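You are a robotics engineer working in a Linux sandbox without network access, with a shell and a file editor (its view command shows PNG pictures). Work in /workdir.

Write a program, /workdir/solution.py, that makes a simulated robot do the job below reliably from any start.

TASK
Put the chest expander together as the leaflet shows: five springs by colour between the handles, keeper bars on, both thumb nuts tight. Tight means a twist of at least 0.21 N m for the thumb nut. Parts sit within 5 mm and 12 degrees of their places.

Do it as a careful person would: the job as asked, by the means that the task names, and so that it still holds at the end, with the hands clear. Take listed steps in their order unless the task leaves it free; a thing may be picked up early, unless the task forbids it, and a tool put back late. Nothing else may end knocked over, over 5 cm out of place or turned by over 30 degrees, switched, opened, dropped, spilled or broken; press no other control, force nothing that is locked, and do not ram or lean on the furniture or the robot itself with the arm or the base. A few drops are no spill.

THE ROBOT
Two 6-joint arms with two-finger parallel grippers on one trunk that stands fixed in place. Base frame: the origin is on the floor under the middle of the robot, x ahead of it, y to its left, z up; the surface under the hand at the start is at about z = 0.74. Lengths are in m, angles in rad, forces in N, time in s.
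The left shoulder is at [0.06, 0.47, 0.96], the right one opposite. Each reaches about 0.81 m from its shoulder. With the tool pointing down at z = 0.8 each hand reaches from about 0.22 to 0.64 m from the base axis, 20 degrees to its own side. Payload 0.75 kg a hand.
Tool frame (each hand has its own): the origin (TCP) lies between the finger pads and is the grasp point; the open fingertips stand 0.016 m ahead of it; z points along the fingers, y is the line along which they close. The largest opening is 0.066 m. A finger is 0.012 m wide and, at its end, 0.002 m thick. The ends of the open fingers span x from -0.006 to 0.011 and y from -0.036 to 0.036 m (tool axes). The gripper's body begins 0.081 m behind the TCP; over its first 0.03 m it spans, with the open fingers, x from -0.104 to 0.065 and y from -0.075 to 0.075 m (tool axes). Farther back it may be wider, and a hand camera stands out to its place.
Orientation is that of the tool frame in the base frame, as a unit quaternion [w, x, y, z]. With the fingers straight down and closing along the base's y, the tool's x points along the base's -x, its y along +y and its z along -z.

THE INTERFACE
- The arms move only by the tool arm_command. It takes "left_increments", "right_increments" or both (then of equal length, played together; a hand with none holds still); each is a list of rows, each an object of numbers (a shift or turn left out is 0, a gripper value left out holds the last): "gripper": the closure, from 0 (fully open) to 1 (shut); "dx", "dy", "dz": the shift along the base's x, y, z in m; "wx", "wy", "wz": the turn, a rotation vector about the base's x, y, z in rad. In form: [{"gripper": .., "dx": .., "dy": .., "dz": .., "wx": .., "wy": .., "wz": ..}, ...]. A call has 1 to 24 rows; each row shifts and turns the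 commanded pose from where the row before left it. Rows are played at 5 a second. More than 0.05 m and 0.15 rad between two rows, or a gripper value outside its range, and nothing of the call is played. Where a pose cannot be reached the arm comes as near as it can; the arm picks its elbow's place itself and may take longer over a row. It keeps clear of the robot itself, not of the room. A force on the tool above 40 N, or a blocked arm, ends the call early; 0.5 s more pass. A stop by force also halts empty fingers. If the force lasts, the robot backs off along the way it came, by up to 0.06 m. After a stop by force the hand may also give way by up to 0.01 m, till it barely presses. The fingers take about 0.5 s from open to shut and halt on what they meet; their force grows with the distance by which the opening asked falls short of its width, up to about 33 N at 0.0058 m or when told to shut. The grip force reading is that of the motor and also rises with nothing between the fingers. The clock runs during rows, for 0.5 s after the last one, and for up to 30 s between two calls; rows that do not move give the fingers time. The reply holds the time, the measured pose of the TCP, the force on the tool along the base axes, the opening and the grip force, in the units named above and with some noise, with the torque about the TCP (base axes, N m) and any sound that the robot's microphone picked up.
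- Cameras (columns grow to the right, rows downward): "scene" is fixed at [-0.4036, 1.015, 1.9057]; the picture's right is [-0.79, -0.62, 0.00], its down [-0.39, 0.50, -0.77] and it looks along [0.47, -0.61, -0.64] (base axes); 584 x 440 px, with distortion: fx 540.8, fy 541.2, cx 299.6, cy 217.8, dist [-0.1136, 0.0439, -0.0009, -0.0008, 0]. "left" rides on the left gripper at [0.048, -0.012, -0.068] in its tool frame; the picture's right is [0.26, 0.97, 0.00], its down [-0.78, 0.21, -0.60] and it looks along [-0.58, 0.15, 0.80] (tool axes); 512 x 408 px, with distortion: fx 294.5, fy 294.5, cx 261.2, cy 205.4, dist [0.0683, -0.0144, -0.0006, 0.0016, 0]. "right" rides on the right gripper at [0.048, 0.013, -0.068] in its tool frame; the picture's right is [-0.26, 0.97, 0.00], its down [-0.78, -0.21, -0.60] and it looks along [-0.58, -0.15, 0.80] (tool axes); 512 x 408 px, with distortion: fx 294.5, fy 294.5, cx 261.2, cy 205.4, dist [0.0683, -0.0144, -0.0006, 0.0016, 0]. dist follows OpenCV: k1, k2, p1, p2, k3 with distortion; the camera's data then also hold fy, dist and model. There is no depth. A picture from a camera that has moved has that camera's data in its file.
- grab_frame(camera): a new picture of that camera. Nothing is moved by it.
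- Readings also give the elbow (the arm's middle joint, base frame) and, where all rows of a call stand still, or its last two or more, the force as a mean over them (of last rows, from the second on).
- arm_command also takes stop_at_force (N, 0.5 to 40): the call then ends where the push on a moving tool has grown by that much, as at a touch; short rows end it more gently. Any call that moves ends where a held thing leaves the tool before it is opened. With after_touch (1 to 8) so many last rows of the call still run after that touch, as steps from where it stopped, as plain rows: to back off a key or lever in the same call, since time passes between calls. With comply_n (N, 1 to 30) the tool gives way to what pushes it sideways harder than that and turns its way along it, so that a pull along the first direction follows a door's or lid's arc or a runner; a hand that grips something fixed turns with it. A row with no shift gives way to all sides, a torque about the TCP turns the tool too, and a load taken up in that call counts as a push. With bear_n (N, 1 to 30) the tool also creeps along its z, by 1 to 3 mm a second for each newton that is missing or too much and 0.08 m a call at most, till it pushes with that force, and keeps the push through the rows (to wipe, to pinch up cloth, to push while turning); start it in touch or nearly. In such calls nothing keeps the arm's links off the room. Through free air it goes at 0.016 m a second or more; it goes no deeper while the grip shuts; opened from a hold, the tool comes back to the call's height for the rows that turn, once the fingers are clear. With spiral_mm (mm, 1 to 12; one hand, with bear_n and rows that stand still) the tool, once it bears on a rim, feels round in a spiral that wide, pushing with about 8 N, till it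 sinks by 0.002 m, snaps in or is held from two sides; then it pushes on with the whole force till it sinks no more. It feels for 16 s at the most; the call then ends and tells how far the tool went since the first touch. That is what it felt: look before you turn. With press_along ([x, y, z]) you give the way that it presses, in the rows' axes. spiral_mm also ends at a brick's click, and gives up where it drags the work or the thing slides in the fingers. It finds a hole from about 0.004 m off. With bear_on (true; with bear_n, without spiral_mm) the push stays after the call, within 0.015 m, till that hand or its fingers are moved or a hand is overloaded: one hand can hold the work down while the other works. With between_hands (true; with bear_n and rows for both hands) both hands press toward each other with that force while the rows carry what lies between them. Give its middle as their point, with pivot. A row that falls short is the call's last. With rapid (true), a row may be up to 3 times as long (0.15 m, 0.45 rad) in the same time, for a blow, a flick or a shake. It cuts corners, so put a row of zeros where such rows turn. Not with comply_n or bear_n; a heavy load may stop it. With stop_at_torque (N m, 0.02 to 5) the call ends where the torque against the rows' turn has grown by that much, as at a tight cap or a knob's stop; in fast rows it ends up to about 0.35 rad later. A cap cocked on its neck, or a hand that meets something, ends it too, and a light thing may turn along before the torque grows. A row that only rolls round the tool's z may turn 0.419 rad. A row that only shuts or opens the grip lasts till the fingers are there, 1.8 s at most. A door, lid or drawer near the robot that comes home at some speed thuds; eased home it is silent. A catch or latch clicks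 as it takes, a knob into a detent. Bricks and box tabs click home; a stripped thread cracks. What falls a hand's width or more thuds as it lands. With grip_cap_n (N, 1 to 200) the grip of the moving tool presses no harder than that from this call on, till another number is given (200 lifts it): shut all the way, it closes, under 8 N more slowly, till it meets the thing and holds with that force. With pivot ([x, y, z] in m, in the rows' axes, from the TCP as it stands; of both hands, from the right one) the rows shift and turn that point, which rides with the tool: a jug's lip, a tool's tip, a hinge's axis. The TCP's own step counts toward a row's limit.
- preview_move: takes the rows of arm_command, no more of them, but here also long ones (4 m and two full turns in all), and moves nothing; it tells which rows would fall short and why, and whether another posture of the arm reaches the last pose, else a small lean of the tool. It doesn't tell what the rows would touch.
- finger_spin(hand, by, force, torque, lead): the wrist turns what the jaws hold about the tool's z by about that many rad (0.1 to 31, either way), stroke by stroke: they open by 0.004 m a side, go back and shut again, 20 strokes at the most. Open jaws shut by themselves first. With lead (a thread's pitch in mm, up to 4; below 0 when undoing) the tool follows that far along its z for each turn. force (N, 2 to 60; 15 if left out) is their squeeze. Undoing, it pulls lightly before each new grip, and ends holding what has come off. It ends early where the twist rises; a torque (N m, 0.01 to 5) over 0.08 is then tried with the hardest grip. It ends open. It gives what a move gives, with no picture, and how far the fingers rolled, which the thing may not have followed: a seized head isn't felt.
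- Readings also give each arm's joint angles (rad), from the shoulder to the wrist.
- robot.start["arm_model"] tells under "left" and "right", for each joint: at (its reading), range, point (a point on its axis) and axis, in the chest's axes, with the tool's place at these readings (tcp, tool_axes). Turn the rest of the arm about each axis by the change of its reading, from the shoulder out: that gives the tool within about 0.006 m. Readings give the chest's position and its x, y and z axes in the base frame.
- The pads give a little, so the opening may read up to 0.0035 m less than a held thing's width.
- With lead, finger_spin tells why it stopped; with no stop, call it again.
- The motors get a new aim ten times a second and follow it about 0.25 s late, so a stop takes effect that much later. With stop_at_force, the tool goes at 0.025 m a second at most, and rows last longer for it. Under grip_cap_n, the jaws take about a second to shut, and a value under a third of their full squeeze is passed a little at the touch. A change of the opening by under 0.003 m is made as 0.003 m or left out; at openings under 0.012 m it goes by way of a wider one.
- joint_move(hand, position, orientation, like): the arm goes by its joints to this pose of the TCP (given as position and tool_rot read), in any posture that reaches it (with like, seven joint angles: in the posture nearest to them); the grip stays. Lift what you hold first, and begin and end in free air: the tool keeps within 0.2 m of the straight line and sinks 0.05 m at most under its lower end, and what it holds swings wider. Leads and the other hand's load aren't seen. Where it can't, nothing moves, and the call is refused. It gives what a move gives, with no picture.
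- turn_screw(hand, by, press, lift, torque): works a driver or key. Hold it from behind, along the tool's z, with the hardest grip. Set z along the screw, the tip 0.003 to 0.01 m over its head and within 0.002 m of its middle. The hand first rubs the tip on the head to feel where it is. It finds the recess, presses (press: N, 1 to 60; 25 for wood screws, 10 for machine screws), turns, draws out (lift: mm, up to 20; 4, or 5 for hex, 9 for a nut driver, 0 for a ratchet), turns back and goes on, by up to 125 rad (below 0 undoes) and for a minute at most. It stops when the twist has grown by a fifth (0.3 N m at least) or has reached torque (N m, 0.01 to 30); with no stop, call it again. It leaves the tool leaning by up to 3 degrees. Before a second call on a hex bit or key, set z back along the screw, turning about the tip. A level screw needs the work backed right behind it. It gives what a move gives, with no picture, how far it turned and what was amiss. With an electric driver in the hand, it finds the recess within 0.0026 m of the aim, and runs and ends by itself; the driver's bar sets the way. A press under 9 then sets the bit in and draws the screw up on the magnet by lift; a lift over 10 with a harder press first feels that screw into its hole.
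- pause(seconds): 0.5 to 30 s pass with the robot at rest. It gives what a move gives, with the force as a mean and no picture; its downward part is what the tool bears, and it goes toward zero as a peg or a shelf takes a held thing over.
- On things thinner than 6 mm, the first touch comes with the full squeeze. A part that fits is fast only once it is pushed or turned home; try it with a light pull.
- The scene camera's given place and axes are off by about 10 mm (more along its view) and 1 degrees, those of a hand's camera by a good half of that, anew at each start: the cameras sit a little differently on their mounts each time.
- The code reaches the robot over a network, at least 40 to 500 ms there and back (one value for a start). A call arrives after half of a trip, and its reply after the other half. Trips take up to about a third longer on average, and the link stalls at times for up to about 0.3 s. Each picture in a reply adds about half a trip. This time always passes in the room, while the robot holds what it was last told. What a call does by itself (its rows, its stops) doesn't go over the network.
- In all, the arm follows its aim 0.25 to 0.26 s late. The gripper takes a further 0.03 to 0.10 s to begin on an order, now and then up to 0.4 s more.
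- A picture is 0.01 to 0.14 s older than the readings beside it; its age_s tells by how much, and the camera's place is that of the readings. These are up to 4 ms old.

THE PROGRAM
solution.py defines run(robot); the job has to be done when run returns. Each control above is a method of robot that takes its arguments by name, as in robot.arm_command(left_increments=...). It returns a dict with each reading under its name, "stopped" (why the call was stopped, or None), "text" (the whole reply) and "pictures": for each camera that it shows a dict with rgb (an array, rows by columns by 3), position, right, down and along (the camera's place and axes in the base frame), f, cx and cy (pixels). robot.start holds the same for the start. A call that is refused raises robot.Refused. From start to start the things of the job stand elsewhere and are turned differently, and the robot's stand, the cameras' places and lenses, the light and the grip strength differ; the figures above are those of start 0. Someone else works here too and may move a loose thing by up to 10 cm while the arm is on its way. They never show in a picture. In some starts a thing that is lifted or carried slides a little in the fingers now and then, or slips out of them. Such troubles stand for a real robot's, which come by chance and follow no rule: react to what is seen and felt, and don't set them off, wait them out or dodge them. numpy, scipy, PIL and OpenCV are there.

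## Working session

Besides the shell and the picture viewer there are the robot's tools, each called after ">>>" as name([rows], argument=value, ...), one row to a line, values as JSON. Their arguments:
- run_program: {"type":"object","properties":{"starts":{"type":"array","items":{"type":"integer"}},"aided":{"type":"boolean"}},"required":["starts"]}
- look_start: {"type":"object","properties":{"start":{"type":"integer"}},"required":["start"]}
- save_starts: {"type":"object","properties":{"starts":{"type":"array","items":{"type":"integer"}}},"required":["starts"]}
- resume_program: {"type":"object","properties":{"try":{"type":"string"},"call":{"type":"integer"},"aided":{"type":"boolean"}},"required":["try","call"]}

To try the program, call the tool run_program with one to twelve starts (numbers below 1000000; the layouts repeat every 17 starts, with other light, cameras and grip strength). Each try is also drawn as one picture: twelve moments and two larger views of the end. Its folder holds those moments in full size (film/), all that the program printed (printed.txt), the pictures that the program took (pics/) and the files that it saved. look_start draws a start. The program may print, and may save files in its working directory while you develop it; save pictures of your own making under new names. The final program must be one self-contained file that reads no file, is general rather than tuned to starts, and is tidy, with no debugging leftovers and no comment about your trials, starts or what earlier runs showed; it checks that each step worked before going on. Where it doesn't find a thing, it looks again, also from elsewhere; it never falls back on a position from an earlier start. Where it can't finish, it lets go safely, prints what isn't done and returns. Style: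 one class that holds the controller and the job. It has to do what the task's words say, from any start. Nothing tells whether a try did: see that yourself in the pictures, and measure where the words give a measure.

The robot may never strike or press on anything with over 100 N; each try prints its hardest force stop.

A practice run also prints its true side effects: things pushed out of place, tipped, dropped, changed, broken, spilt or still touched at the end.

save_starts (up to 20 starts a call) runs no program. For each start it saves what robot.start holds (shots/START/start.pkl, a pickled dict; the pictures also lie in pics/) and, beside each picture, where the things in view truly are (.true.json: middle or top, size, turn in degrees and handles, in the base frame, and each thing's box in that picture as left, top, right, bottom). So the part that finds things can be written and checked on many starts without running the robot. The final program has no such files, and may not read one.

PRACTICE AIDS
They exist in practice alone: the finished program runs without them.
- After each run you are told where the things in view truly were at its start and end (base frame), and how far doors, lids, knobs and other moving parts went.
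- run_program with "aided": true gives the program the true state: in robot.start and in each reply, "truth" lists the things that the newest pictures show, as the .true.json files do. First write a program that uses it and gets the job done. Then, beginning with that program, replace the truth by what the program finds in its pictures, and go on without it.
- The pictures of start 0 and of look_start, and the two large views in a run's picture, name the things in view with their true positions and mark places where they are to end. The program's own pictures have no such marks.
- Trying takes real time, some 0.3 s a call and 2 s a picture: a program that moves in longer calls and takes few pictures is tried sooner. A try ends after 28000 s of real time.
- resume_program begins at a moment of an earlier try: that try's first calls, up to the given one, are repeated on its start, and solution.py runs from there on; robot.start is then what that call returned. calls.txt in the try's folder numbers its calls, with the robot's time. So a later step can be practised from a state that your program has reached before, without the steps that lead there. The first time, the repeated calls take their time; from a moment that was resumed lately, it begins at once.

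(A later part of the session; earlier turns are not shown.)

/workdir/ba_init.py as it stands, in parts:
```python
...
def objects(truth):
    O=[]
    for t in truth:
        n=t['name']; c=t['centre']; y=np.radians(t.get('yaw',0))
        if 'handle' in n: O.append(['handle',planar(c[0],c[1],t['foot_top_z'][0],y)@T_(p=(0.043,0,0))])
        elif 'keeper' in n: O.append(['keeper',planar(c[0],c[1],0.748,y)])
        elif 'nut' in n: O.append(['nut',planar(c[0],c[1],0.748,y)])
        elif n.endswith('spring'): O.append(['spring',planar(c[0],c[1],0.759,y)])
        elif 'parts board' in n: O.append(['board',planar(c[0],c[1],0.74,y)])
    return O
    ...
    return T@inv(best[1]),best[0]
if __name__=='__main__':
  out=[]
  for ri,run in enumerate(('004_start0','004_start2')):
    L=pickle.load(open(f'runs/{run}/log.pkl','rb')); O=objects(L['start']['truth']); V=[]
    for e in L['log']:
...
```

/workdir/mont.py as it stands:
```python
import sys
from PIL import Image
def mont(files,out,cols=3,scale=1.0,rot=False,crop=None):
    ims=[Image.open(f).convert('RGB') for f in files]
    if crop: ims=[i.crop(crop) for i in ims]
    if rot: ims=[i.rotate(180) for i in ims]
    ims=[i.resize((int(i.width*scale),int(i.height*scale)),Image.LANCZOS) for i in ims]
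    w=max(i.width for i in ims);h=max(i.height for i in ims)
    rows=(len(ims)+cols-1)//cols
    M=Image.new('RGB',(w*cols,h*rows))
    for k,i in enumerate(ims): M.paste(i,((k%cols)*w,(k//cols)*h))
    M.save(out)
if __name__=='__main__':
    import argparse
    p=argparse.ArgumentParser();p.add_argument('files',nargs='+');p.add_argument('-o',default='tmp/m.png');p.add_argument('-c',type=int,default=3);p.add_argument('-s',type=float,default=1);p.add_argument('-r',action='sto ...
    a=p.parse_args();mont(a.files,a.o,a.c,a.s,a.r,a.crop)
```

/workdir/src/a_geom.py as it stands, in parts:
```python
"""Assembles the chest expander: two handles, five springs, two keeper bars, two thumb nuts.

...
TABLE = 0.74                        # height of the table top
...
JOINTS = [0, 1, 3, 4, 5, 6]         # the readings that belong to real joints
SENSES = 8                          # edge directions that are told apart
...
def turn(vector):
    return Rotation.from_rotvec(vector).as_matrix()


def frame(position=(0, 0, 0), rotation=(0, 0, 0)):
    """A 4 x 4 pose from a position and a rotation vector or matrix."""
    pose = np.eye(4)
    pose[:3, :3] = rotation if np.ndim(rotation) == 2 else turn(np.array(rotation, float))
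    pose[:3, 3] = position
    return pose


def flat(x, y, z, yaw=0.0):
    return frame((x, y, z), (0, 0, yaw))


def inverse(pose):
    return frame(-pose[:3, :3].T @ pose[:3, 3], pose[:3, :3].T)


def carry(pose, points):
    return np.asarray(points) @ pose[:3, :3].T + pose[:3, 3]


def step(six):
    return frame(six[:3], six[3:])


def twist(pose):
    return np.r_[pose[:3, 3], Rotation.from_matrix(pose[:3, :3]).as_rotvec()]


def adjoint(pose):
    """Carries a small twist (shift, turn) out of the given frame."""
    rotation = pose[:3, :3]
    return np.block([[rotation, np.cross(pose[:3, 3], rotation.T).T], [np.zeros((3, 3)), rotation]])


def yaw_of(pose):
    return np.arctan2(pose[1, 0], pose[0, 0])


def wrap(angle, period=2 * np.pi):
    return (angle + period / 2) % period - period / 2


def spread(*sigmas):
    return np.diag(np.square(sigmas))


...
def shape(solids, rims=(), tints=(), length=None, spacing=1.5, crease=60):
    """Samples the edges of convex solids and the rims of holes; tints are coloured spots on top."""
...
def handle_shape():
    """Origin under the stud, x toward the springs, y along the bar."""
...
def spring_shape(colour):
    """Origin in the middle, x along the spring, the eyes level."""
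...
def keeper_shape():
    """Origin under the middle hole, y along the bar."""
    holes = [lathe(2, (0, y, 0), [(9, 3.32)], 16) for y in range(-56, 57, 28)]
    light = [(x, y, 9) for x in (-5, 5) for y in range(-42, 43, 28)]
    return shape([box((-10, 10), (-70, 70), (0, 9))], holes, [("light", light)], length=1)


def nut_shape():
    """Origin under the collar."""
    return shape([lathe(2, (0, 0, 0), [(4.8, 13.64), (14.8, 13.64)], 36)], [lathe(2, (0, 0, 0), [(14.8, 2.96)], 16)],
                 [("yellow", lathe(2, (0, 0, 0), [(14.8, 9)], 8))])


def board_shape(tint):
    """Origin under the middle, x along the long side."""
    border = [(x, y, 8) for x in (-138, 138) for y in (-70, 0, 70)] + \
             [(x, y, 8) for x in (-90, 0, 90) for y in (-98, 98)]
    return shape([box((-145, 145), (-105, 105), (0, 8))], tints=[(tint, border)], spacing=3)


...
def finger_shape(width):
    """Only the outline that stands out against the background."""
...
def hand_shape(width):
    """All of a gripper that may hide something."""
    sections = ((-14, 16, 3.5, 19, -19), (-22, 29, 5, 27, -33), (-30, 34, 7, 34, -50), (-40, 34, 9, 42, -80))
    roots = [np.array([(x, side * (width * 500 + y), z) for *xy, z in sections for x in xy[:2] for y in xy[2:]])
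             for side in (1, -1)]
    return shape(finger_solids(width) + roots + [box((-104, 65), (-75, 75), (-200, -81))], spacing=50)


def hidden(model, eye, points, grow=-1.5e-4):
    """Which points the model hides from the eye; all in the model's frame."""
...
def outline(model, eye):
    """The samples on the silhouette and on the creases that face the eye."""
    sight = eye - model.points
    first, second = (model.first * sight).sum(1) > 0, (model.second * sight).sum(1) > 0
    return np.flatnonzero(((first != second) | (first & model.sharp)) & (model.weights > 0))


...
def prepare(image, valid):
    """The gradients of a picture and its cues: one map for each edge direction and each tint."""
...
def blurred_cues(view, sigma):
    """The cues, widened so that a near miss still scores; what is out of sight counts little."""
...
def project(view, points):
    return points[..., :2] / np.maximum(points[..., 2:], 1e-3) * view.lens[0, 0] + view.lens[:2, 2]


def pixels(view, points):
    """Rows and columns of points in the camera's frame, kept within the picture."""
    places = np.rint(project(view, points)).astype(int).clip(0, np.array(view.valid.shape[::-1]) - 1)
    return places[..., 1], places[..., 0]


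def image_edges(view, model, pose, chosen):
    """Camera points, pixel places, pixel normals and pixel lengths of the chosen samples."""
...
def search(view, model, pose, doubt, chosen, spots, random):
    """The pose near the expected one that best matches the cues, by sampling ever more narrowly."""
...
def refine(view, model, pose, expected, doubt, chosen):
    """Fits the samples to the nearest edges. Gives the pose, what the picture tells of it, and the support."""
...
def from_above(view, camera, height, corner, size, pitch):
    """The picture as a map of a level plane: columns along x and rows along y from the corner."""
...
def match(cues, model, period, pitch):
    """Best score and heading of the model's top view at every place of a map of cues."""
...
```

```bash
cd /workdir; cat >> src/a_geom.py <<'EOF'


# -------------------------------------------------------------------------------- kinematics

def chain(arm, joints):
    """The tool's pose at these joint angles, and the twist that each joint gives it."""
    pose, pivots, axes = np.eye(4), [], []
    for point, axis, rotation in zip(arm.points, arm.axes, turn(arm.axes * (joints - arm.zero)[:, None])):
        pivots.append(carry(pose, point))
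        axes.append(pose[:3, :3] @ axis)
        pose = pose @ frame(point - rotation @ point, rotation)
    return pose @ arm.home, np.hstack([np.cross(pivots, axes), axes]).T


def solve(arm, goal, joints):
    """The joint angles near the given ones that put the tool at the goal, or None."""
    for _ in range(40):
        pose, twists = chain(arm, joints)
        gap, rates = twist(inverse(pose) @ goal), adjoint(inverse(pose)) @ twists
        if np.abs(gap).max() < 1e-5:
            return joints
        change = np.linalg.solve(rates.T @ rates + 1e-6 * np.eye(6), rates.T @ gap)
        joints = joints + change * min(1, 0.4 / np.abs(change).max())
        joints[2] = max(joints[2], 0.25)
    return None


class Expander:
    """The controller and the job."""

    PLAY = np.array([1.2, 1.2, 1.5, 2.0, 2.0, 2.5]) * 1e-3     # slack between a motor and its link

EOF
cat > src/b_filter.py <<'EOF'
    def __init__(self, robot):
        self.robot, self.reply = robot, robot.start
        self.random = np.random.default_rng(0)
        self.doubt = np.zeros((0, 0))
        self.arms = self.left, self.right = self.new_arm("left", 1), self.new_arm("right", -1)
        handle, keeper, nut = handle_shape(), keeper_shape(), nut_shape()
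        self.handles = [self.new_part("handle", handle, 2 * np.pi, 0.004, 0.012) for _ in range(2)]
        self.springs = [self.new_part(colour + " spring", spring_shape(colour), np.pi, 0.018, 0.0)
                        for colour in ("yellow", "blue", "red", "blue", "yellow")]
        self.boards = [self.new_part(tint + " board", board_shape(tint), np.pi, 0.0, 0.008)
                       for tint in ("beige", "dark")]
        self.keepers = [self.new_part("keeper bar", keeper, np.pi, 0.007, 0.008) for _ in range(2)]
        self.nuts = [self.new_part("thumb nut", nut, 0.0, 0.007, 0.013) for _ in range(2)]
        self.parts = self.handles + self.springs + self.boards + self.keepers + self.nuts

    # ------------------------------------------------------------------------------ the filter

    def new_state(self, sigmas):
        first = len(self.doubt)
        self.doubt = np.pad(self.doubt, (0, len(sigmas)))
        self.doubt[first:, first:] = spread(*sigmas)
        return slice(first, first + len(sigmas))

    def new_arm(self, name, side):
        start = self.robot.start
        model, picture = start["arm_model"][name], start["pictures"][name]
        chest = frame(start["chest position"], np.transpose(start["chest axes"]))
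        axes = np.array(model["axis"])[JOINTS] @ chest[:3, :3].T
        arm = SimpleNamespace(
            name=name, side=side, zero=np.array(model["at"])[JOINTS], limits=np.array(model["range"])[JOINTS],
            points=carry(chest, np.array(model["point"])[JOINTS]), axes=axes / np.linalg.norm(axes, axis=1)[:, None],
            home=chest @ step(twist(frame(model["tcp"], np.transpose(model["tool_axes"])))),
            joints=np.array(start[name + "_joint angles"])[JOINTS], width=start[name + "_grip_width"],
            offsets=np.zeros(6), play=np.zeros(6), shift=np.zeros(3), lag=np.zeros(6), part=None,
            at_offsets=self.new_state([0.04] * 6), at_play=self.new_state(self.PLAY),
            at_shift=self.new_state([0.004] * 3), at_mount=self.new_state([0.005] * 3 + [0.008] * 3))
        arm.aim = arm.joints
        camera = frame(picture["position"], np.transpose([picture[axis] for axis in ("right", "down", "along")]))
        arm.mount = inverse(chain(arm, arm.joints)[0]) @ step(twist(camera))
        arm.lens = np.array([[picture["f"], 0, picture["cx"]], [0, picture["f"], picture["cy"]], [0, 0, 1]])
        true_lens = arm.lens + np.diag([0, picture["fy"] - picture["f"], 0])
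        arm.grid = cv2.initUndistortRectifyMap(true_lens, np.array(picture["dist"], float), None, arm.lens,
                                               picture["rgb"].shape[1::-1], cv2.CV_32FC1)
        return arm

    def new_part(self, name, model, period, height, rim):
        """period: the turn after which it looks alike; height: its usual place over the table; rim: of its outline."""
        return SimpleNamespace(name=name, model=model, period=period, height=height, rim=rim, pose=None,
                               holder=None, at=self.new_state([0.0] * 6))

    def tool(self, arm):
        """Where the tool truly is."""
        return frame(arm.shift) @ chain(arm, arm.joints + arm.offsets + arm.play)[0]

    def tool_rates(self, arm):
        rates = np.zeros((6, len(self.doubt)))
        twists = adjoint(frame(arm.shift)) @ chain(arm, arm.joints + arm.offsets + arm.play)[1]
        rates[:, arm.at_offsets], rates[:, arm.at_play], rates[:3, arm.at_shift] = twists, twists, np.eye(3)
        return rates

    def camera(self, arm):
        return self.tool(arm) @ arm.mount

    def place(self, part):
        """Where a part is in the room; part.pose is in the tool's frame while a hand holds it."""
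        return self.tool(part.holder) @ part.pose if part.holder else part.pose

    def place_rates(self, part):
        rates = self.tool_rates(part.holder) if part.holder else np.zeros((6, len(self.doubt)))
        if part.at:
            rates[:, part.at] = adjoint(self.place(part))
        return rates

    def in_camera(self, arm, part):
        """The part's pose in an arm's camera, and how that changes with the state."""
        camera, place, rates = self.camera(arm), self.place(part), self.tool_rates(arm)
        rates[:, arm.at_mount] = adjoint(camera)
        return inverse(camera) @ place, adjoint(inverse(place)) @ (self.place_rates(part) - rates)

    def correct(self, change):
        for arm in self.arms:
            arm.offsets, arm.play = arm.offsets + change[arm.at_offsets], arm.play + change[arm.at_play]
            arm.shift, arm.mount = arm.shift + change[arm.at_shift], arm.mount @ step(change[arm.at_mount])
        for part in self.parts:
            if part.pose is not None:
                part.pose = part.pose @ step(change[part.at])

    def fuse(self, expect, measured, info, pull=0.0):
        """Updates the filter with a measured pose; expect() gives the filter's own idea of it, with rates."""
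        total = np.zeros(len(self.doubt))
        for _ in range(3):
            expected, rates = expect()
            gain = self.doubt @ rates.T @ np.linalg.inv(np.eye(6) + info @ rates @ self.doubt @ rates.T)
            change = gain @ (info @ (twist(inverse(expected) @ measured) + rates @ total) + pull)
            self.correct(change - total)
            total = change
        self.doubt = self.doubt - gain @ info @ rates @ self.doubt
        self.doubt = (self.doubt + self.doubt.T) / 2

    def absorb(self, reply):
        """Takes in the readings of a reply. A joint that has moved has a new slack."""
        self.reply = reply
        for arm in self.arms:
            joints = np.array(reply[arm.name + "_joint angles"])[JOINTS]
            travel = np.abs(joints - arm.joints)
            arm.joints, arm.width = joints, reply[arm.name + "_grip_width"]
            kept = np.exp(-travel / 0.03)
            arm.play = arm.play * kept
            self.doubt[arm.at_play] *= kept[:, None]
            self.doubt[:, arm.at_play] *= kept
            self.doubt[arm.at_play, arm.at_play] += np.diag((1 - kept ** 2) * self.PLAY ** 2)
            self.doubt[arm.at_offsets, arm.at_offsets] += np.eye(6) * 0.001 ** 2 * travel.max()
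        return reply

    @staticmethod
    def shaken(part, shift, rise):
        """The doubt of a part whose rim may have gone so far sideways and so far up or down."""
        x, y, _ = (part.model.high - part.model.low) / 2
        return spread(shift, shift, rise, min(rise / y, 0.4), min(rise / x, 0.4), min(shift / max(x, y), 0.4))

    def shake(self, parts, shift, rise=0.0):
        for part in parts:
            self.doubt[part.at, part.at] += self.shaken(part, shift, rise)

    def forget(self, part, pose, doubt=0.0):
        """Gives a part a new pose that owes nothing to what was known of it."""
        self.doubt[part.at], self.doubt[:, part.at] = 0, 0
        self.doubt[part.at, part.at], part.pose, part.holder = doubt, pose, None

    def hand_over(self, part, holder):
        """From now on the part moves with the holder's tool, or with nothing."""
        place, rates = self.place(part), self.place_rates(part)
        part.holder, part.pose = holder, inverse(self.tool(holder)) @ place if holder else place
        change = np.eye(len(self.doubt))
        change[part.at] = adjoint(inverse(place)) @ (rates - (self.tool_rates(holder) if holder else 0))
        self.doubt = change @ self.doubt @ change.T

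    # ---------------------------------------------------------------------------------- seeing

    def develop(self, arm, picture):
        """Undistorts a picture, finds the fingers in it and masks them."""
        image = cv2.remap(picture["rgb"].astype(np.float32), *arm.grid, cv2.INTER_CUBIC, None, cv2.BORDER_REPLICATE)
        (xs, ys), (rows, columns) = arm.grid, image.shape[:2]
        valid = (xs > 3) & (xs < columns - 4) & (ys > 2) & (ys < rows - 3)
        valid[[0, -1]], valid[:, [0, -1]] = False, False
        view = prepare(image, valid)
        view.arm, view.lens, view.fits, view.things = arm, arm.lens, {}, []
        if arm.width > 0.06 and np.trace(self.doubt[arm.at_mount, arm.at_mount][:3, :3]) > 0.0005 ** 2:
            fingers = SimpleNamespace(name="fingers", model=finger_shape(arm.width), pose=np.eye(4), holder=arm, at=None)
            view.things = [(fingers.model, inverse(arm.mount))]
            fit = self.fit(view, fingers, 0.0)
            if fit and fit.support > 0.7:
                self.fuse(lambda: self.in_camera(arm, fingers), fit.pose, fit.info, fit.pull)
        xs, ys = np.meshgrid(np.arange(1.5, columns, 4), np.arange(1.5, rows, 4))
        rays = np.c_[xs.ravel(), ys.ravel(), np.ones(xs.size)] @ np.linalg.inv(arm.lens).T
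        hand = hand_shape(arm.width)
        hand.planes.pop()
        covered = hidden(hand, arm.mount[:3, 3], carry(arm.mount, rays), 8e-4).reshape(xs.shape)
        view.valid = valid & (cv2.resize(covered.astype(np.float32), (columns, rows)) < 0.3)
        view.blurred = {}
        return view

    def stage(self, view):
        """Lists everything that may hide a part, posed in the camera's frame."""
        other = self.other(view.arm)
        things = [(part.model, self.place(part)) for part in self.parts if part.pose is not None]
        back = inverse(self.camera(view.arm))
        view.things = [(model, back @ pose) for model, pose in things + [(hand_shape(other.width), self.tool(other))]]

    def other(self, arm):
        return self.right if arm is self.left else self.left

    @staticmethod
    def in_sight(view, points, things):
        """Which points of the camera's frame are in the picture and not behind one of the things."""
        clear = (points[:, 2] > 0.02) & view.valid[pixels(view, points)]
        for model, pose in things:
            middle, radius = carry(pose, (model.low + model.high) / 2), np.linalg.norm(model.high - model.low) / 2
            nearest = points * np.clip(points @ middle / np.square(points).sum(1), 0, 1)[:, None]
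            near = np.flatnonzero(clear & (np.linalg.norm(nearest - middle, axis=1) < radius + 0.005))
            if len(near):
                back = inverse(pose)
                clear[near] = ~hidden(model, back[:3, 3], carry(back, points[near]))
        return clear

    def fit(self, view, part, extra, narrow=None):
        """Looks for a part about where it is expected, with some extra doubt. None if too little of it is in sight."""
        model = part.model
        expected, rates = self.in_camera(view.arm, part)
        doubt = rates @ self.doubt @ rates.T + extra
        if narrow is not None:
            doubt = np.linalg.solve(np.eye(6) + doubt @ narrow, doubt)
        others = [(m, p) for m, p in view.things if m is not model or np.abs(p - expected).max() > 1e-6]

        def visible(pose):
            chosen = outline(model, inverse(pose)[:3, 3])
            clear = self.in_sight(view, carry(pose, np.vstack([model.points[chosen], model.spots + (0, 0, 5e-4)])),
                                  others + [(model, pose)])
            chosen, spots = chosen[clear[:len(chosen)]], np.flatnonzero(clear[len(chosen):])
            return (chosen, spots) if image_edges(view, model, pose, chosen)[3].sum() > 50 else None

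        samples = visible(expected)
        pose = samples and search(view, model, expected, doubt, *samples, self.random)
        for _ in range(2):
            samples = samples and visible(pose)
            if not samples:
                return None
            fit = refine(view, model, pose, expected, doubt, samples[0])
            pose = fit.pose
        spots = samples[1]
        cues = view.cues[(SENSES + model.tints[spots], *pixels(view, carry(pose, model.spots[spots])))]
        fit.tint = (cues.sum() + 1) / (len(cues) + 1)
        fit.share = len(samples[0]) / len(outline(model, inverse(pose)[:3, 3]))
        return fit

    def track(self, view, part, wanted):
        """Follows a known part into a picture. A wanted one is sought further off, too."""
        levels = [self.shaken(part, *level) for level in ((0, 0), (0.0015, 0.0003), (0.004, 0.003), (0.015, 0.004))]
        self.stage(view)
        best = None
        for extra in levels[1:] if wanted else levels[1:2]:
            fit = self.fit(view, part, extra)
            if fit and fit.tint > 0.35 and (not best or fit.support > best.support + 0.03):
                best = fit
            if best and best.support > 0.85:
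                break
        if not best or best.support < 0.65:
            return False
        expected, rates = self.in_camera(view.arm, part)
        lead = best.info @ twist(inverse(expected) @ best.pose) + best.pull

        def evidence(level):
            doubt = rates @ self.doubt @ rates.T + levels[level]
            blend = np.eye(6) + doubt @ best.info
            return lead @ np.linalg.solve(blend, doubt @ lead) / 2 - np.linalg.slogdet(blend)[1] / 2 - 3 * level

        best.level = max(range(len(levels)), key=evidence)
        self.doubt[part.at, part.at] += levels[best.level]
        self.fuse(lambda: self.in_camera(view.arm, part), best.pose, best.info, best.pull)
        view.fits[id(part)] = best
        return True

    def detect(self, view, part):
        """Seeks a part of unknown place all over the table in a picture."""
        corner, pitch = np.array([0.15, view.arm.side * 0.28 - 0.5]), 0.0015
        height = TABLE + part.height
        above = prepare(*from_above(view, self.camera(view.arm), height + part.rim, corner, (440, 668), pitch))
        scores, headings = match(blurred_cues(above, 2.5)[:, ::2, ::2], part.model, part.period, 2 * pitch)
        rows, columns = np.nonzero((scores == cv2.dilate(scores, np.ones((9, 9)))) & above.valid[::2, ::2])
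        doubt = spread(0.2, 0.2, 0.005, 0.4 if part in self.springs else 0.025, 0.025, 1.0)
        if part in self.boards:
            doubt = spread(0.2, 0.2, 0.0003, 0.001, 0.001, 1.0)
        found = []
        for k in np.argsort(-scores[rows, columns])[:6]:
            row, column = rows[k], columns[k]
            pose = flat(*corner + 2 * pitch * np.array([column, row]), height, headings[row, column])
            self.forget(part, pose, doubt)
            self.stage(view)
            sight = carry(inverse(pose), self.camera(view.arm)[:3, 3])
            narrow = spread(0, 0, 0, 0, 0, 1 / 0.06)
            narrow[:3, :3] = (np.eye(3) - np.outer(sight, sight) / (sight @ sight)) / 0.004 ** 2
            fit = self.fit(view, part, 0.0, narrow)
            self.note(view, part, fit, scores[row, column])
            if fit and fit.support > 0.72 and fit.tint > 0.5 and fit.share > 0.5 and not self.taken(view, part, fit):
                found.append((fit.support + 0.2 * fit.share + 0.1 * fit.tint, k, pose, fit))
        if not found:
            self.forget(part, None)
            return False
        _, _, pose, fit = max(found)
        self.forget(part, pose, doubt)
        self.fuse(lambda: self.in_camera(view.arm, part), fit.pose, fit.info, fit.pull)
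        view.fits[id(part)] = fit
        return True

    def taken(self, view, part, fit):
        """Whether another known part already lies where this one seems to be."""
        spot = carry(self.camera(view.arm), fit.pose[:3, 3])
        return any(np.linalg.norm((self.place(other)[:3, 3] - spot)[:2]) < 0.015 for other in self.parts
                   if other is not part and other.pose is not None and other.name == part.name)

    def study(self, view, wanted=()):
        """Follows every known part that a picture shows, then seeks the wanted ones of unknown place."""
        eye = self.camera(view.arm)[:3, 3]
        known = [part for part in self.parts if part.pose is not None]
        for part in known:
            if part not in self.boards or eye[2] > TABLE + 0.2:
                self.track(view, part, part in wanted)
        for part in wanted:
            if part not in known:
                self.detect(view, part)
        return all(id(part) in view.fits for part in wanted)

    def note(self, *args):
        pass

EOF
cat > build.py <<'EOF'
import sys
def build(files,out):
    open(out,'w').write(''.join(open('src/'+f).read() for f in files))
if __name__=='__main__':
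    import glob,os
    core=sorted(os.path.basename(f) for f in glob.glob('src/[a-e]_*.py'))
    build(core,'core.py')
    if len(sys.argv)>1: build(core+sys.argv[1:],'solution.py')
EOF
python3 build.py
cat > t_survey.py <<'EOF'
import sys,pickle,time
from core import *
np.set_printoptions(suppress=True,linewidth=200)
def overlay(job,view,scale=1):
    im=cv2.resize(np.clip(view.image,0,255).astype(np.uint8),None,fx=scale,fy=scale,interpolation=cv2.INTER_CUBIC)
    job.stage(view)
    for p in job.parts:
        if p.pose is None: continue
        T=inverse(job.camera(view.arm))@job.place(p); ch=outline(p.model,inverse(T)[:3,3]); P=carry(T,p.model.points[ch]); P=P[job.in_sight(view,P,view.things)]
        for u in project(view,P): im[min(int((u[1]+.5)*scale),im.shape[0]-1),min(int((u[0]+.5)*scale),im.shape[1]-1)]=(0,255,0) if id(p) in view.fits else (255,0,255)
    return im
def truth_pose(t):
    c=t['centre']; y=np.radians(t.get('yaw',0)); n=t['name']
    if 'handle' in n: return 'handle',flat(c[0],c[1],t['foot_top_z'][0],y)@frame((0.043,0,0))
    if 'keeper' in n or 'nut' in n: return n,flat(c[0],c[1],t['foot_top_z'][0],y)
    if n.endswith('spring'): return n.replace('expander ',''),flat(*c,y)
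    if 'parts board' in n: return 'beige board',flat(c[0],c[1],0.74,y+np.pi/2)
    if 'spring board' in n: return 'dark board',flat(c[0],c[1],0.74,y+np.pi/2)
    return None,None
class J(Expander):
    verbose=False
    def note(s,view,part,fit,sc):
        if s.verbose: print('   cand',part.name,part.pose[:2,3].round(3),round(np.degrees(yaw_of(part.pose))),round(float(sc),2),fit and (round(fit.support,2),round(fit.tint,2),round(fit.share,2)))
if __name__=='__main__':
  J.verbose='-v' in sys.argv
  for run in [a for a in sys.argv[1:] if a[0]!='-']:
    L=pickle.load(open(f'runs/{run}/log.pkl','rb')); job=J(SimpleNamespace(start=L['start'])); ims=[]; truth={}; t0=time.time(); views=[]
    E=[e for e in L['log'] if e['kind']=='pic']
    if run.startswith('007'): E=[E[i] for i in (1,0,2,3,5,4,6,7)]
    for e in E:
        arm=job.left if e['c']=='left' else job.right
        job.absorb(e['r']); v=job.develop(arm,e['pic'])
        want=job.handles+job.boards[:1]+job.keepers+job.nuts if arm is job.left else job.springs+job.boards[1:]
        job.study(v,want); ims.append(overlay(job,v)); v.joints=arm.joints; views.append(v)
        print(e['c'][0],' '.join(f"{p.name[:2]}{v.fits[id(p)].support:.2f}/{getattr(v.fits[id(p)],'level','n')}" for p in job.parts if id(p) in v.fits))
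    TP=[truth_pose(t) for e in E for t in e['truth']]
    out=[]
    for p in job.parts:
        if p.pose is None: out.append(p.name[:2]+' MISSING'); continue
        T=min((T for n,T in TP if n==p.name),key=lambda T:np.linalg.norm(T[:3,3]-p.pose[:3,3]))
        out.append(f"{p.name[:2]}{((p.pose[:3,3]-T[:3,3])*1e3).round().astype(int)}{np.degrees(wrap(yaw_of(p.pose)-yaw_of(T),p.period or 1e-9)):.0f}")
    print(run,round(time.time()-t0),'s',' '.join(out))
    ims+=[ims[0]*0]*(-len(ims)%4); cv2.imwrite(f'tmp/o_{run}.png',np.vstack([np.hstack(ims[i:i+4]) for i in range(0,min(len(ims),12),4)])[...,::-1])
EOF
sed -i 's/return SimpleNamespace(name=name, model=model, period=period, height=height, rim=rim, pose=None,/return SimpleNamespace(index=len(self.doubt), name=name, model=model, period=period, height=height, rim=rim, pose=None,/' src/b_filter.py; python3 build.py
export OMP_NUM_THREADS=1 OPENBLAS_NUM_THREADS=1; python3 t_survey.py 007_start3 -v 2>&1 | head -120
```

```text
   cand handle [0.348 0.293] 88 1.27 (np.float64(0.89), np.float32(0.92), 0.84)
   cand handle [0.339 0.206] -88 0.89 (np.float64(0.52), np.float32(0.19), 0.84)
   cand handle [0.342 0.116] -92 0.68 (np.float64(0.33), np.float32(0.61), 0.64)
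   cand handle [0.273 0.254] 176 0.67 (np.float64(0.46), np.float32(0.39), 0.88)
   cand handle [0.411 0.236] -4 0.64 (np.float64(0.42), np.float32(0.35), 0.84)
   cand handle [0.513 0.245] 4 0.57 (np.float64(0.33), np.float32(0.04), 0.84)
   cand handle [0.366 0.29 ] 88 1.28 (np.float64(0.89), np.float32(0.92), 0.84)
   cand handle [0.36  0.203] -92 0.88 (np.float64(0.63), np.float32(0.13), 0.55)
   cand handle [0.291 0.251] 176 0.69 (np.float64(0.56), np.float32(0.08), 0.66)
   cand handle [0.375 0.119] -84 0.68 (np.float64(0.18), np.float32(0.5), 0.51)
   cand handle [0.36  0.116] -92 0.68 (np.float64(0.23), np.float32(0.29), 0.48)
   cand handle [0.339 0.122] -100 0.67 (np.float64(0.23), np.float32(0.57), 0.61)
   cand beige board [0.42  0.281] 0 1.39 (np.float64(0.79), np.float32(0.87), 1.0)
   cand beige board [0.378 0.281] 0 1.16 (np.float64(0.83), np.float32(0.86), 0.83)
   cand beige board [0.423 0.317] 176 0.96 (np.float64(0.6), np.float32(0.84), 0.87)
   cand beige board [0.33  0.281] 0 0.93 (np.float64(0.72), np.float32(0.87), 0.71)
   cand beige board [0.354 0.281] 0 0.9 (np.float64(0.64), np.float32(0.66), 0.71)
   cand beige board [0.375 0.242] 88 0.89 (np.float64(0.63), np.float32(0.85), 0.88)
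   cand keeper bar [0.522 0.281] 176 1.21 (np.float64(0.94), np.float32(1.0), 0.76)
   cand keeper bar [0.471 0.281] 176 1.21 (np.float64(0.97), np.float32(1.0), 0.75)
   cand keeper bar [0.525 0.251] 4 1.13 (np.float64(0.61), np.float32(1.0), 1.0)
   cand keeper bar [0.522 0.311] 4 1.1 (np.float64(0.66), np.float32(1.0), 1.0)
   cand keeper bar [0.273 0.257] 0 1.09 (np.float64(0.37), np.float32(1.0), 0.66)
   cand keeper bar [0.471 0.311] 0 1.09 (np.float64(0.68), np.float32(1.0), 1.0)
   cand keeper bar [0.525 0.281] 176 1.21 (np.float64(0.94), np.float32(1.0), 0.76)
   cand keeper bar [0.471 0.284] 176 1.21 (np.float64(0.97), np.float32(1.0), 0.58)
   cand keeper bar [0.525 0.251] 4 1.13 (np.float64(0.61), np.float32(1.0), 1.0)
   cand keeper bar [0.522 0.311] 4 1.09 (np.float64(0.67), np.float32(1.0), 1.0)
   cand keeper bar [0.471 0.254] 0 1.09 (np.float64(0.62), np.float32(1.0), 1.0)
   cand keeper bar [0.273 0.257] 0 1.08 (np.float64(0.38), np.float32(1.0), 0.68)
   cand thumb nut [0.318 0.362] 0 1.07 (np.float64(0.92), np.float32(0.7), 1.0)
   cand thumb nut [0.39  0.359] 0 0.99 (np.float64(0.94), np.float32(0.59), 1.0)
   cand thumb nut [0.66  0.119] 0 0.51 (np.float64(0.39), np.float32(0.12), 1.0)
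   cand thumb nut [0.735 0.383] 0 0.45 (np.float64(0.58), np.float32(0.11), 1.0)
   cand thumb nut [0.762 0.113] 0 0.44 (np.float64(0.42), np.float32(0.11), 1.0)
   cand thumb nut [0.807 0.473] 0 0.42 (np.float64(0.26), np.float32(0.11), 1.0)
   cand thumb nut [0.318 0.362] 0 1.08 (np.float64(0.92), np.float32(0.7), 1.0)
   cand thumb nut [0.39  0.359] 0 0.99 None
   cand thumb nut [0.66  0.119] 0 0.51 (np.float64(0.34), np.float32(0.11), 1.0)
   cand thumb nut [0.735 0.383] 0 0.45 (np.float64(0.58), np.float32(0.11), 1.0)
   cand thumb nut [0.765 0.113] 0 0.43 (np.float64(0.45), np.float32(0.11), 1.0)
   cand thumb nut [0.807 0.473] 0 0.43 (np.float64(0.23), np.float32(0.11), 1.0)
l ha0.89/n be0.83/n ke0.97/n ke0.94/n th0.94/n th0.92/n
   cand handle [0.357 0.281] 92 0.79 (np.float64(0.92), np.float32(0.82), 0.23)
   cand handle [0.426 0.242] 8 0.66 (np.float64(0.25), np.float32(0.48), 0.23)
   cand handle [0.405 0.2  ] -80 0.54 (np.float64(0.45), np.float32(0.14), 0.25)
   cand handle [0.741 0.293] -88 0.51 (np.float64(0.34), np.float32(0.17), 0.81)
   cand handle [0.438 0.146] 8 0.5 (np.float64(0.29), np.float32(0.56), 0.12)
   cand handle [0.729 0.449] 160 0.5 (np.float64(0.3), np.float32(0.08), 0.81)
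l ha0.82/0 be0.93/0 ke1.00/0 th0.93/0
   cand handle [0.462 0.038] -84 0.87 (np.float64(0.91), np.float32(0.96), 0.47)
   cand handle [0.495 0.041] -80 0.76 (np.float64(0.56), np.float32(0.74), 0.4)
   cand handle [0.525 0.113] 0 0.65 (np.float64(0.24), np.float32(0.51), 0.66)
   cand handle [0.522 0.068] -4 0.64 (np.float64(0.3), np.float32(0.6), 0.59)
   cand handle [0.468 0.206] 92 0.62 (np.float64(0.41), np.float32(0.58), 0.42)
   cand handle [0.447 0.119] 100 0.59 (np.float64(0.52), np.float32(0.25), 0.46)
l ha0.72/0 be1.00/3 ke0.95/0 ke0.97/0 th0.97/0
   cand handle [0.453 0.029] -84 1.24 (np.float64(0.89), np.float32(0.94), 0.84)
   cand handle [0.36  0.287] 92 1.14 (np.float64(0.75), np.float32(0.95), 0.39)
   cand handle [0.444 0.116] 96 0.84 (np.float64(0.51), np.float32(0.21), 0.84)
   cand handle [0.36 0.2 ] -92 0.8 (np.float64(0.68), np.float32(0.38), 0.18)
   cand handle [0.291 0.239] -180 0.75 (np.float64(0.52), np.float32(0.16), 0.36)
   cand handle [0.366 0.179] -88 0.74 (np.float64(0.35), np.float32(0.22), 0.34)
l ha0.75/0 ha0.89/n be0.87/0 ke0.75/1 ke0.84/0 th0.89/0
   cand yellow spring [ 0.477 -0.381] 176 1.07 (np.float64(0.57), np.float32(0.93), 0.89)
   cand yellow spring [ 0.474 -0.423] 176 1.06 (np.float64(0.58), np.float32(0.92), 0.89)
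   cand yellow spring [ 0.48  -0.336] 176 0.51 (np.float64(0.63), np.float32(0.08), 0.89)
   cand yellow spring [ 0.579 -0.507] 80 0.51 (np.float64(0.38), np.float32(0.09), 0.71)
   cand yellow spring [ 0.471 -0.465] 176 0.49 (np.float64(0.55), np.float32(0.08), 0.89)
   cand yellow spring [ 0.771 -0.138] 100 0.44 (np.float64(0.41), np.float32(0.08), 0.66)
   cand blue spring [ 0.48  -0.339] 176 1.08 (np.float64(0.63), np.float32(1.0), 0.89)
   cand blue spring [ 0.471 -0.465] 176 1.06 (np.float64(0.56), np.float32(1.0), 0.89)
   cand blue spring [ 0.477 -0.381] 176 0.54 (np.float64(0.57), np.float32(0.08), 0.89)
   cand blue spring [ 0.474 -0.423] 176 0.53 (np.float64(0.61), np.float32(0.08), 0.89)
   cand blue spring [ 0.438 -0.489] 64 0.46 (np.float64(0.18), np.float32(0.37), 0.53)
   cand blue spring [ 0.579 -0.507] 80 0.44 (np.float64(0.48), np.float32(0.08), 0.71)
   cand red spring [ 0.483 -0.522] 172 0.82 (np.float64(0.64), np.float32(0.99), 0.5)
   cand red spring [ 0.477 -0.381] 176 0.54 (np.float64(0.59), np.float32(0.08), 0.89)
   cand red spring [ 0.474 -0.423] 176 0.54 (np.float64(0.58), np.float32(0.08), 0.89)
   cand red spring [ 0.48  -0.336] 176 0.51 (np.float64(0.64), np.float32(0.08), 0.89)
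   cand red spring [ 0.471 -0.465] 176 0.49 (np.float64(0.57), np.float32(0.08), 0.89)
   cand red spring [ 0.579 -0.507] 80 0.46 (np.float64(0.36), np.float32(0.09), 0.72)
   cand blue spring [ 0.48  -0.339] 176 1.08 (np.float64(0.63), np.float32(1.0), 0.89)
   cand blue spring [ 0.471 -0.465] 176 1.06 (np.float64(0.56), np.float32(1.0), 0.9)
   cand blue spring [ 0.477 -0.381] 176 0.54 (np.float64(0.58), np.float32(0.08), 0.89)
   cand blue spring [ 0.474 -0.423] 176 0.53 (np.float64(0.57), np.float32(0.08), 0.89)
   cand blue spring [ 0.438 -0.489] 64 0.46 (np.float64(0.19), np.float32(0.37), 0.51)
   cand blue spring [ 0.579 -0.507] 80 0.44 (np.float64(0.39), np.float32(0.08), 0.71)
   cand yellow spring [ 0.477 -0.381] 176 1.07 (np.float64(0.56), np.float32(0.93), 0.89)
   cand yellow spring [ 0.474 -0.423] 176 1.06 (np.float64(0.61), np.float32(0.92), 0.89)
   cand yellow spring [ 0.48  -0.336] 176 0.51 (np.float64(0.63), np.float32(0.08), 0.89)
   cand yellow spring [ 0.579 -0.507] 80 0.51 (np.float64(0.37), np.float32(0.09), 0.72)
   cand yellow spring [ 0.471 -0.465] 176 0.49 (np.float64(0.58), np.float32(0.08), 0.89)
   cand yellow spring [ 0.771 -0.138] 100 0.44 (np.float64(0.36), np.float32(0.08), 0.76)
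   cand dark board [ 0.471 -0.42 ] 176 0.99 (np.float64(0.77), np.float32(0.94), 0.94)
   cand dark board [ 0.483 -0.489] 84 0.74 (np.float64(0.5), np.float32(0.78), 0.86)
   cand dark board [ 0.453 -0.489] 84 0.73 (np.float64(0.36), np.float32(0.8), 0.85)
   cand dark board [ 0.51  -0.492] 88 0.72 (np.float64(0.39), np.float32(0.89), 0.67)
   cand dark board [ 0.507 -0.537] 88 0.72 (np.float64(0.39), np.float32(0.98), 0.58)
   cand dark board [ 0.51  -0.462] 84 0.71 (np.float64(0.5), np.float32(0.9), 0.74)
r da0.77/n
   cand yellow spring [ 0.495 -0.408] 176 1.03 (np.float64(0.66), np.float32(0.95), 0.89)
   cand yellow spring [ 0.492 -0.453] 176 1.03 (np.float64(0.66), np.float32(0.93), 0.89)
   cand yellow spring [ 0.486 -0.495] 176 0.46 (np.float64(0.59), np.float32(0.08), 0.9)
   cand yellow spring [ 0.606 -0.537] 84 0.45 (np.float64(0.36), np.float32(0.2), 0.78)
   cand yellow spring [ 0.612 -0.339] 92 0.44 (np.float64(0.49), np.float32(0.18), 0.47)
   cand yellow spring [ 0.612 -0.384] 92 0.43 (np.float64(0.42), np.float32(0.17), 0.6)
   cand blue spring [ 0.486 -0.495] 176 1.03 (np.float64(0.61), np.float32(1.0), 0.9)
   cand blue spring [ 0.498 -0.372] 0 0.86 (np.float64(0.64), np.float32(1.0), 0.81)
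   cand blue spring [ 0.495 -0.453] 176 0.49 (np.float64(0.65), np.float32(0.08), 0.89)
   cand blue spring [ 0.495 -0.408] 176 0.49 (np.float64(0.66), np.float32(0.08), 0.89)
   cand blue spring [ 0.501 -0.555] 172 0.43 (np.float64(0.62), np.float32(0.08), 0.89)
   cand blue spring [ 0.465 -0.45 ] 176 0.39 (np.float64(0.35), np.float32(0.08), 0.89)
   cand red spring [ 0.501 -0.555] 172 1.0 (np.float64(0.6), np.float32(0.99), 0.89)
   cand red spring [ 0.495 -0.453] 176 0.5 (np.float64(0.66), np.float32(0.08), 0.89)
   cand red spring [ 0.495 -0.408] 176 0.49 (np.float64(0.66), np.float32(0.08), 0.89)
   cand red spring [ 0.486 -0.495] 176 0.46 (np.float64(0.6), np.float32(0.08), 0.9)
   cand red spring [ 0.612 -0.384] 92 0.4 (np.float64(0.54), np.float32(0.11), 0.61)
   cand red spring [ 0.606 -0.537] 84 0.4 (np.float64(0.42), np.float32(0.1), 0.85)
   cand blue spring [ 0.486 -0.495] 176 1.03 (np.float64(0.59), np.float32(1.0), 0.9)
```

```bash
cd /workdir; ls runs/004_start0/pics/*_right.png | wc -l; python3 mont.py $(ls runs/004_start0/pics/*_right.png | tail -30 | awk 'NR%3==0' | head -8) -c 4 -s 0.9 -o tmp/a.png
```

```text
61
```

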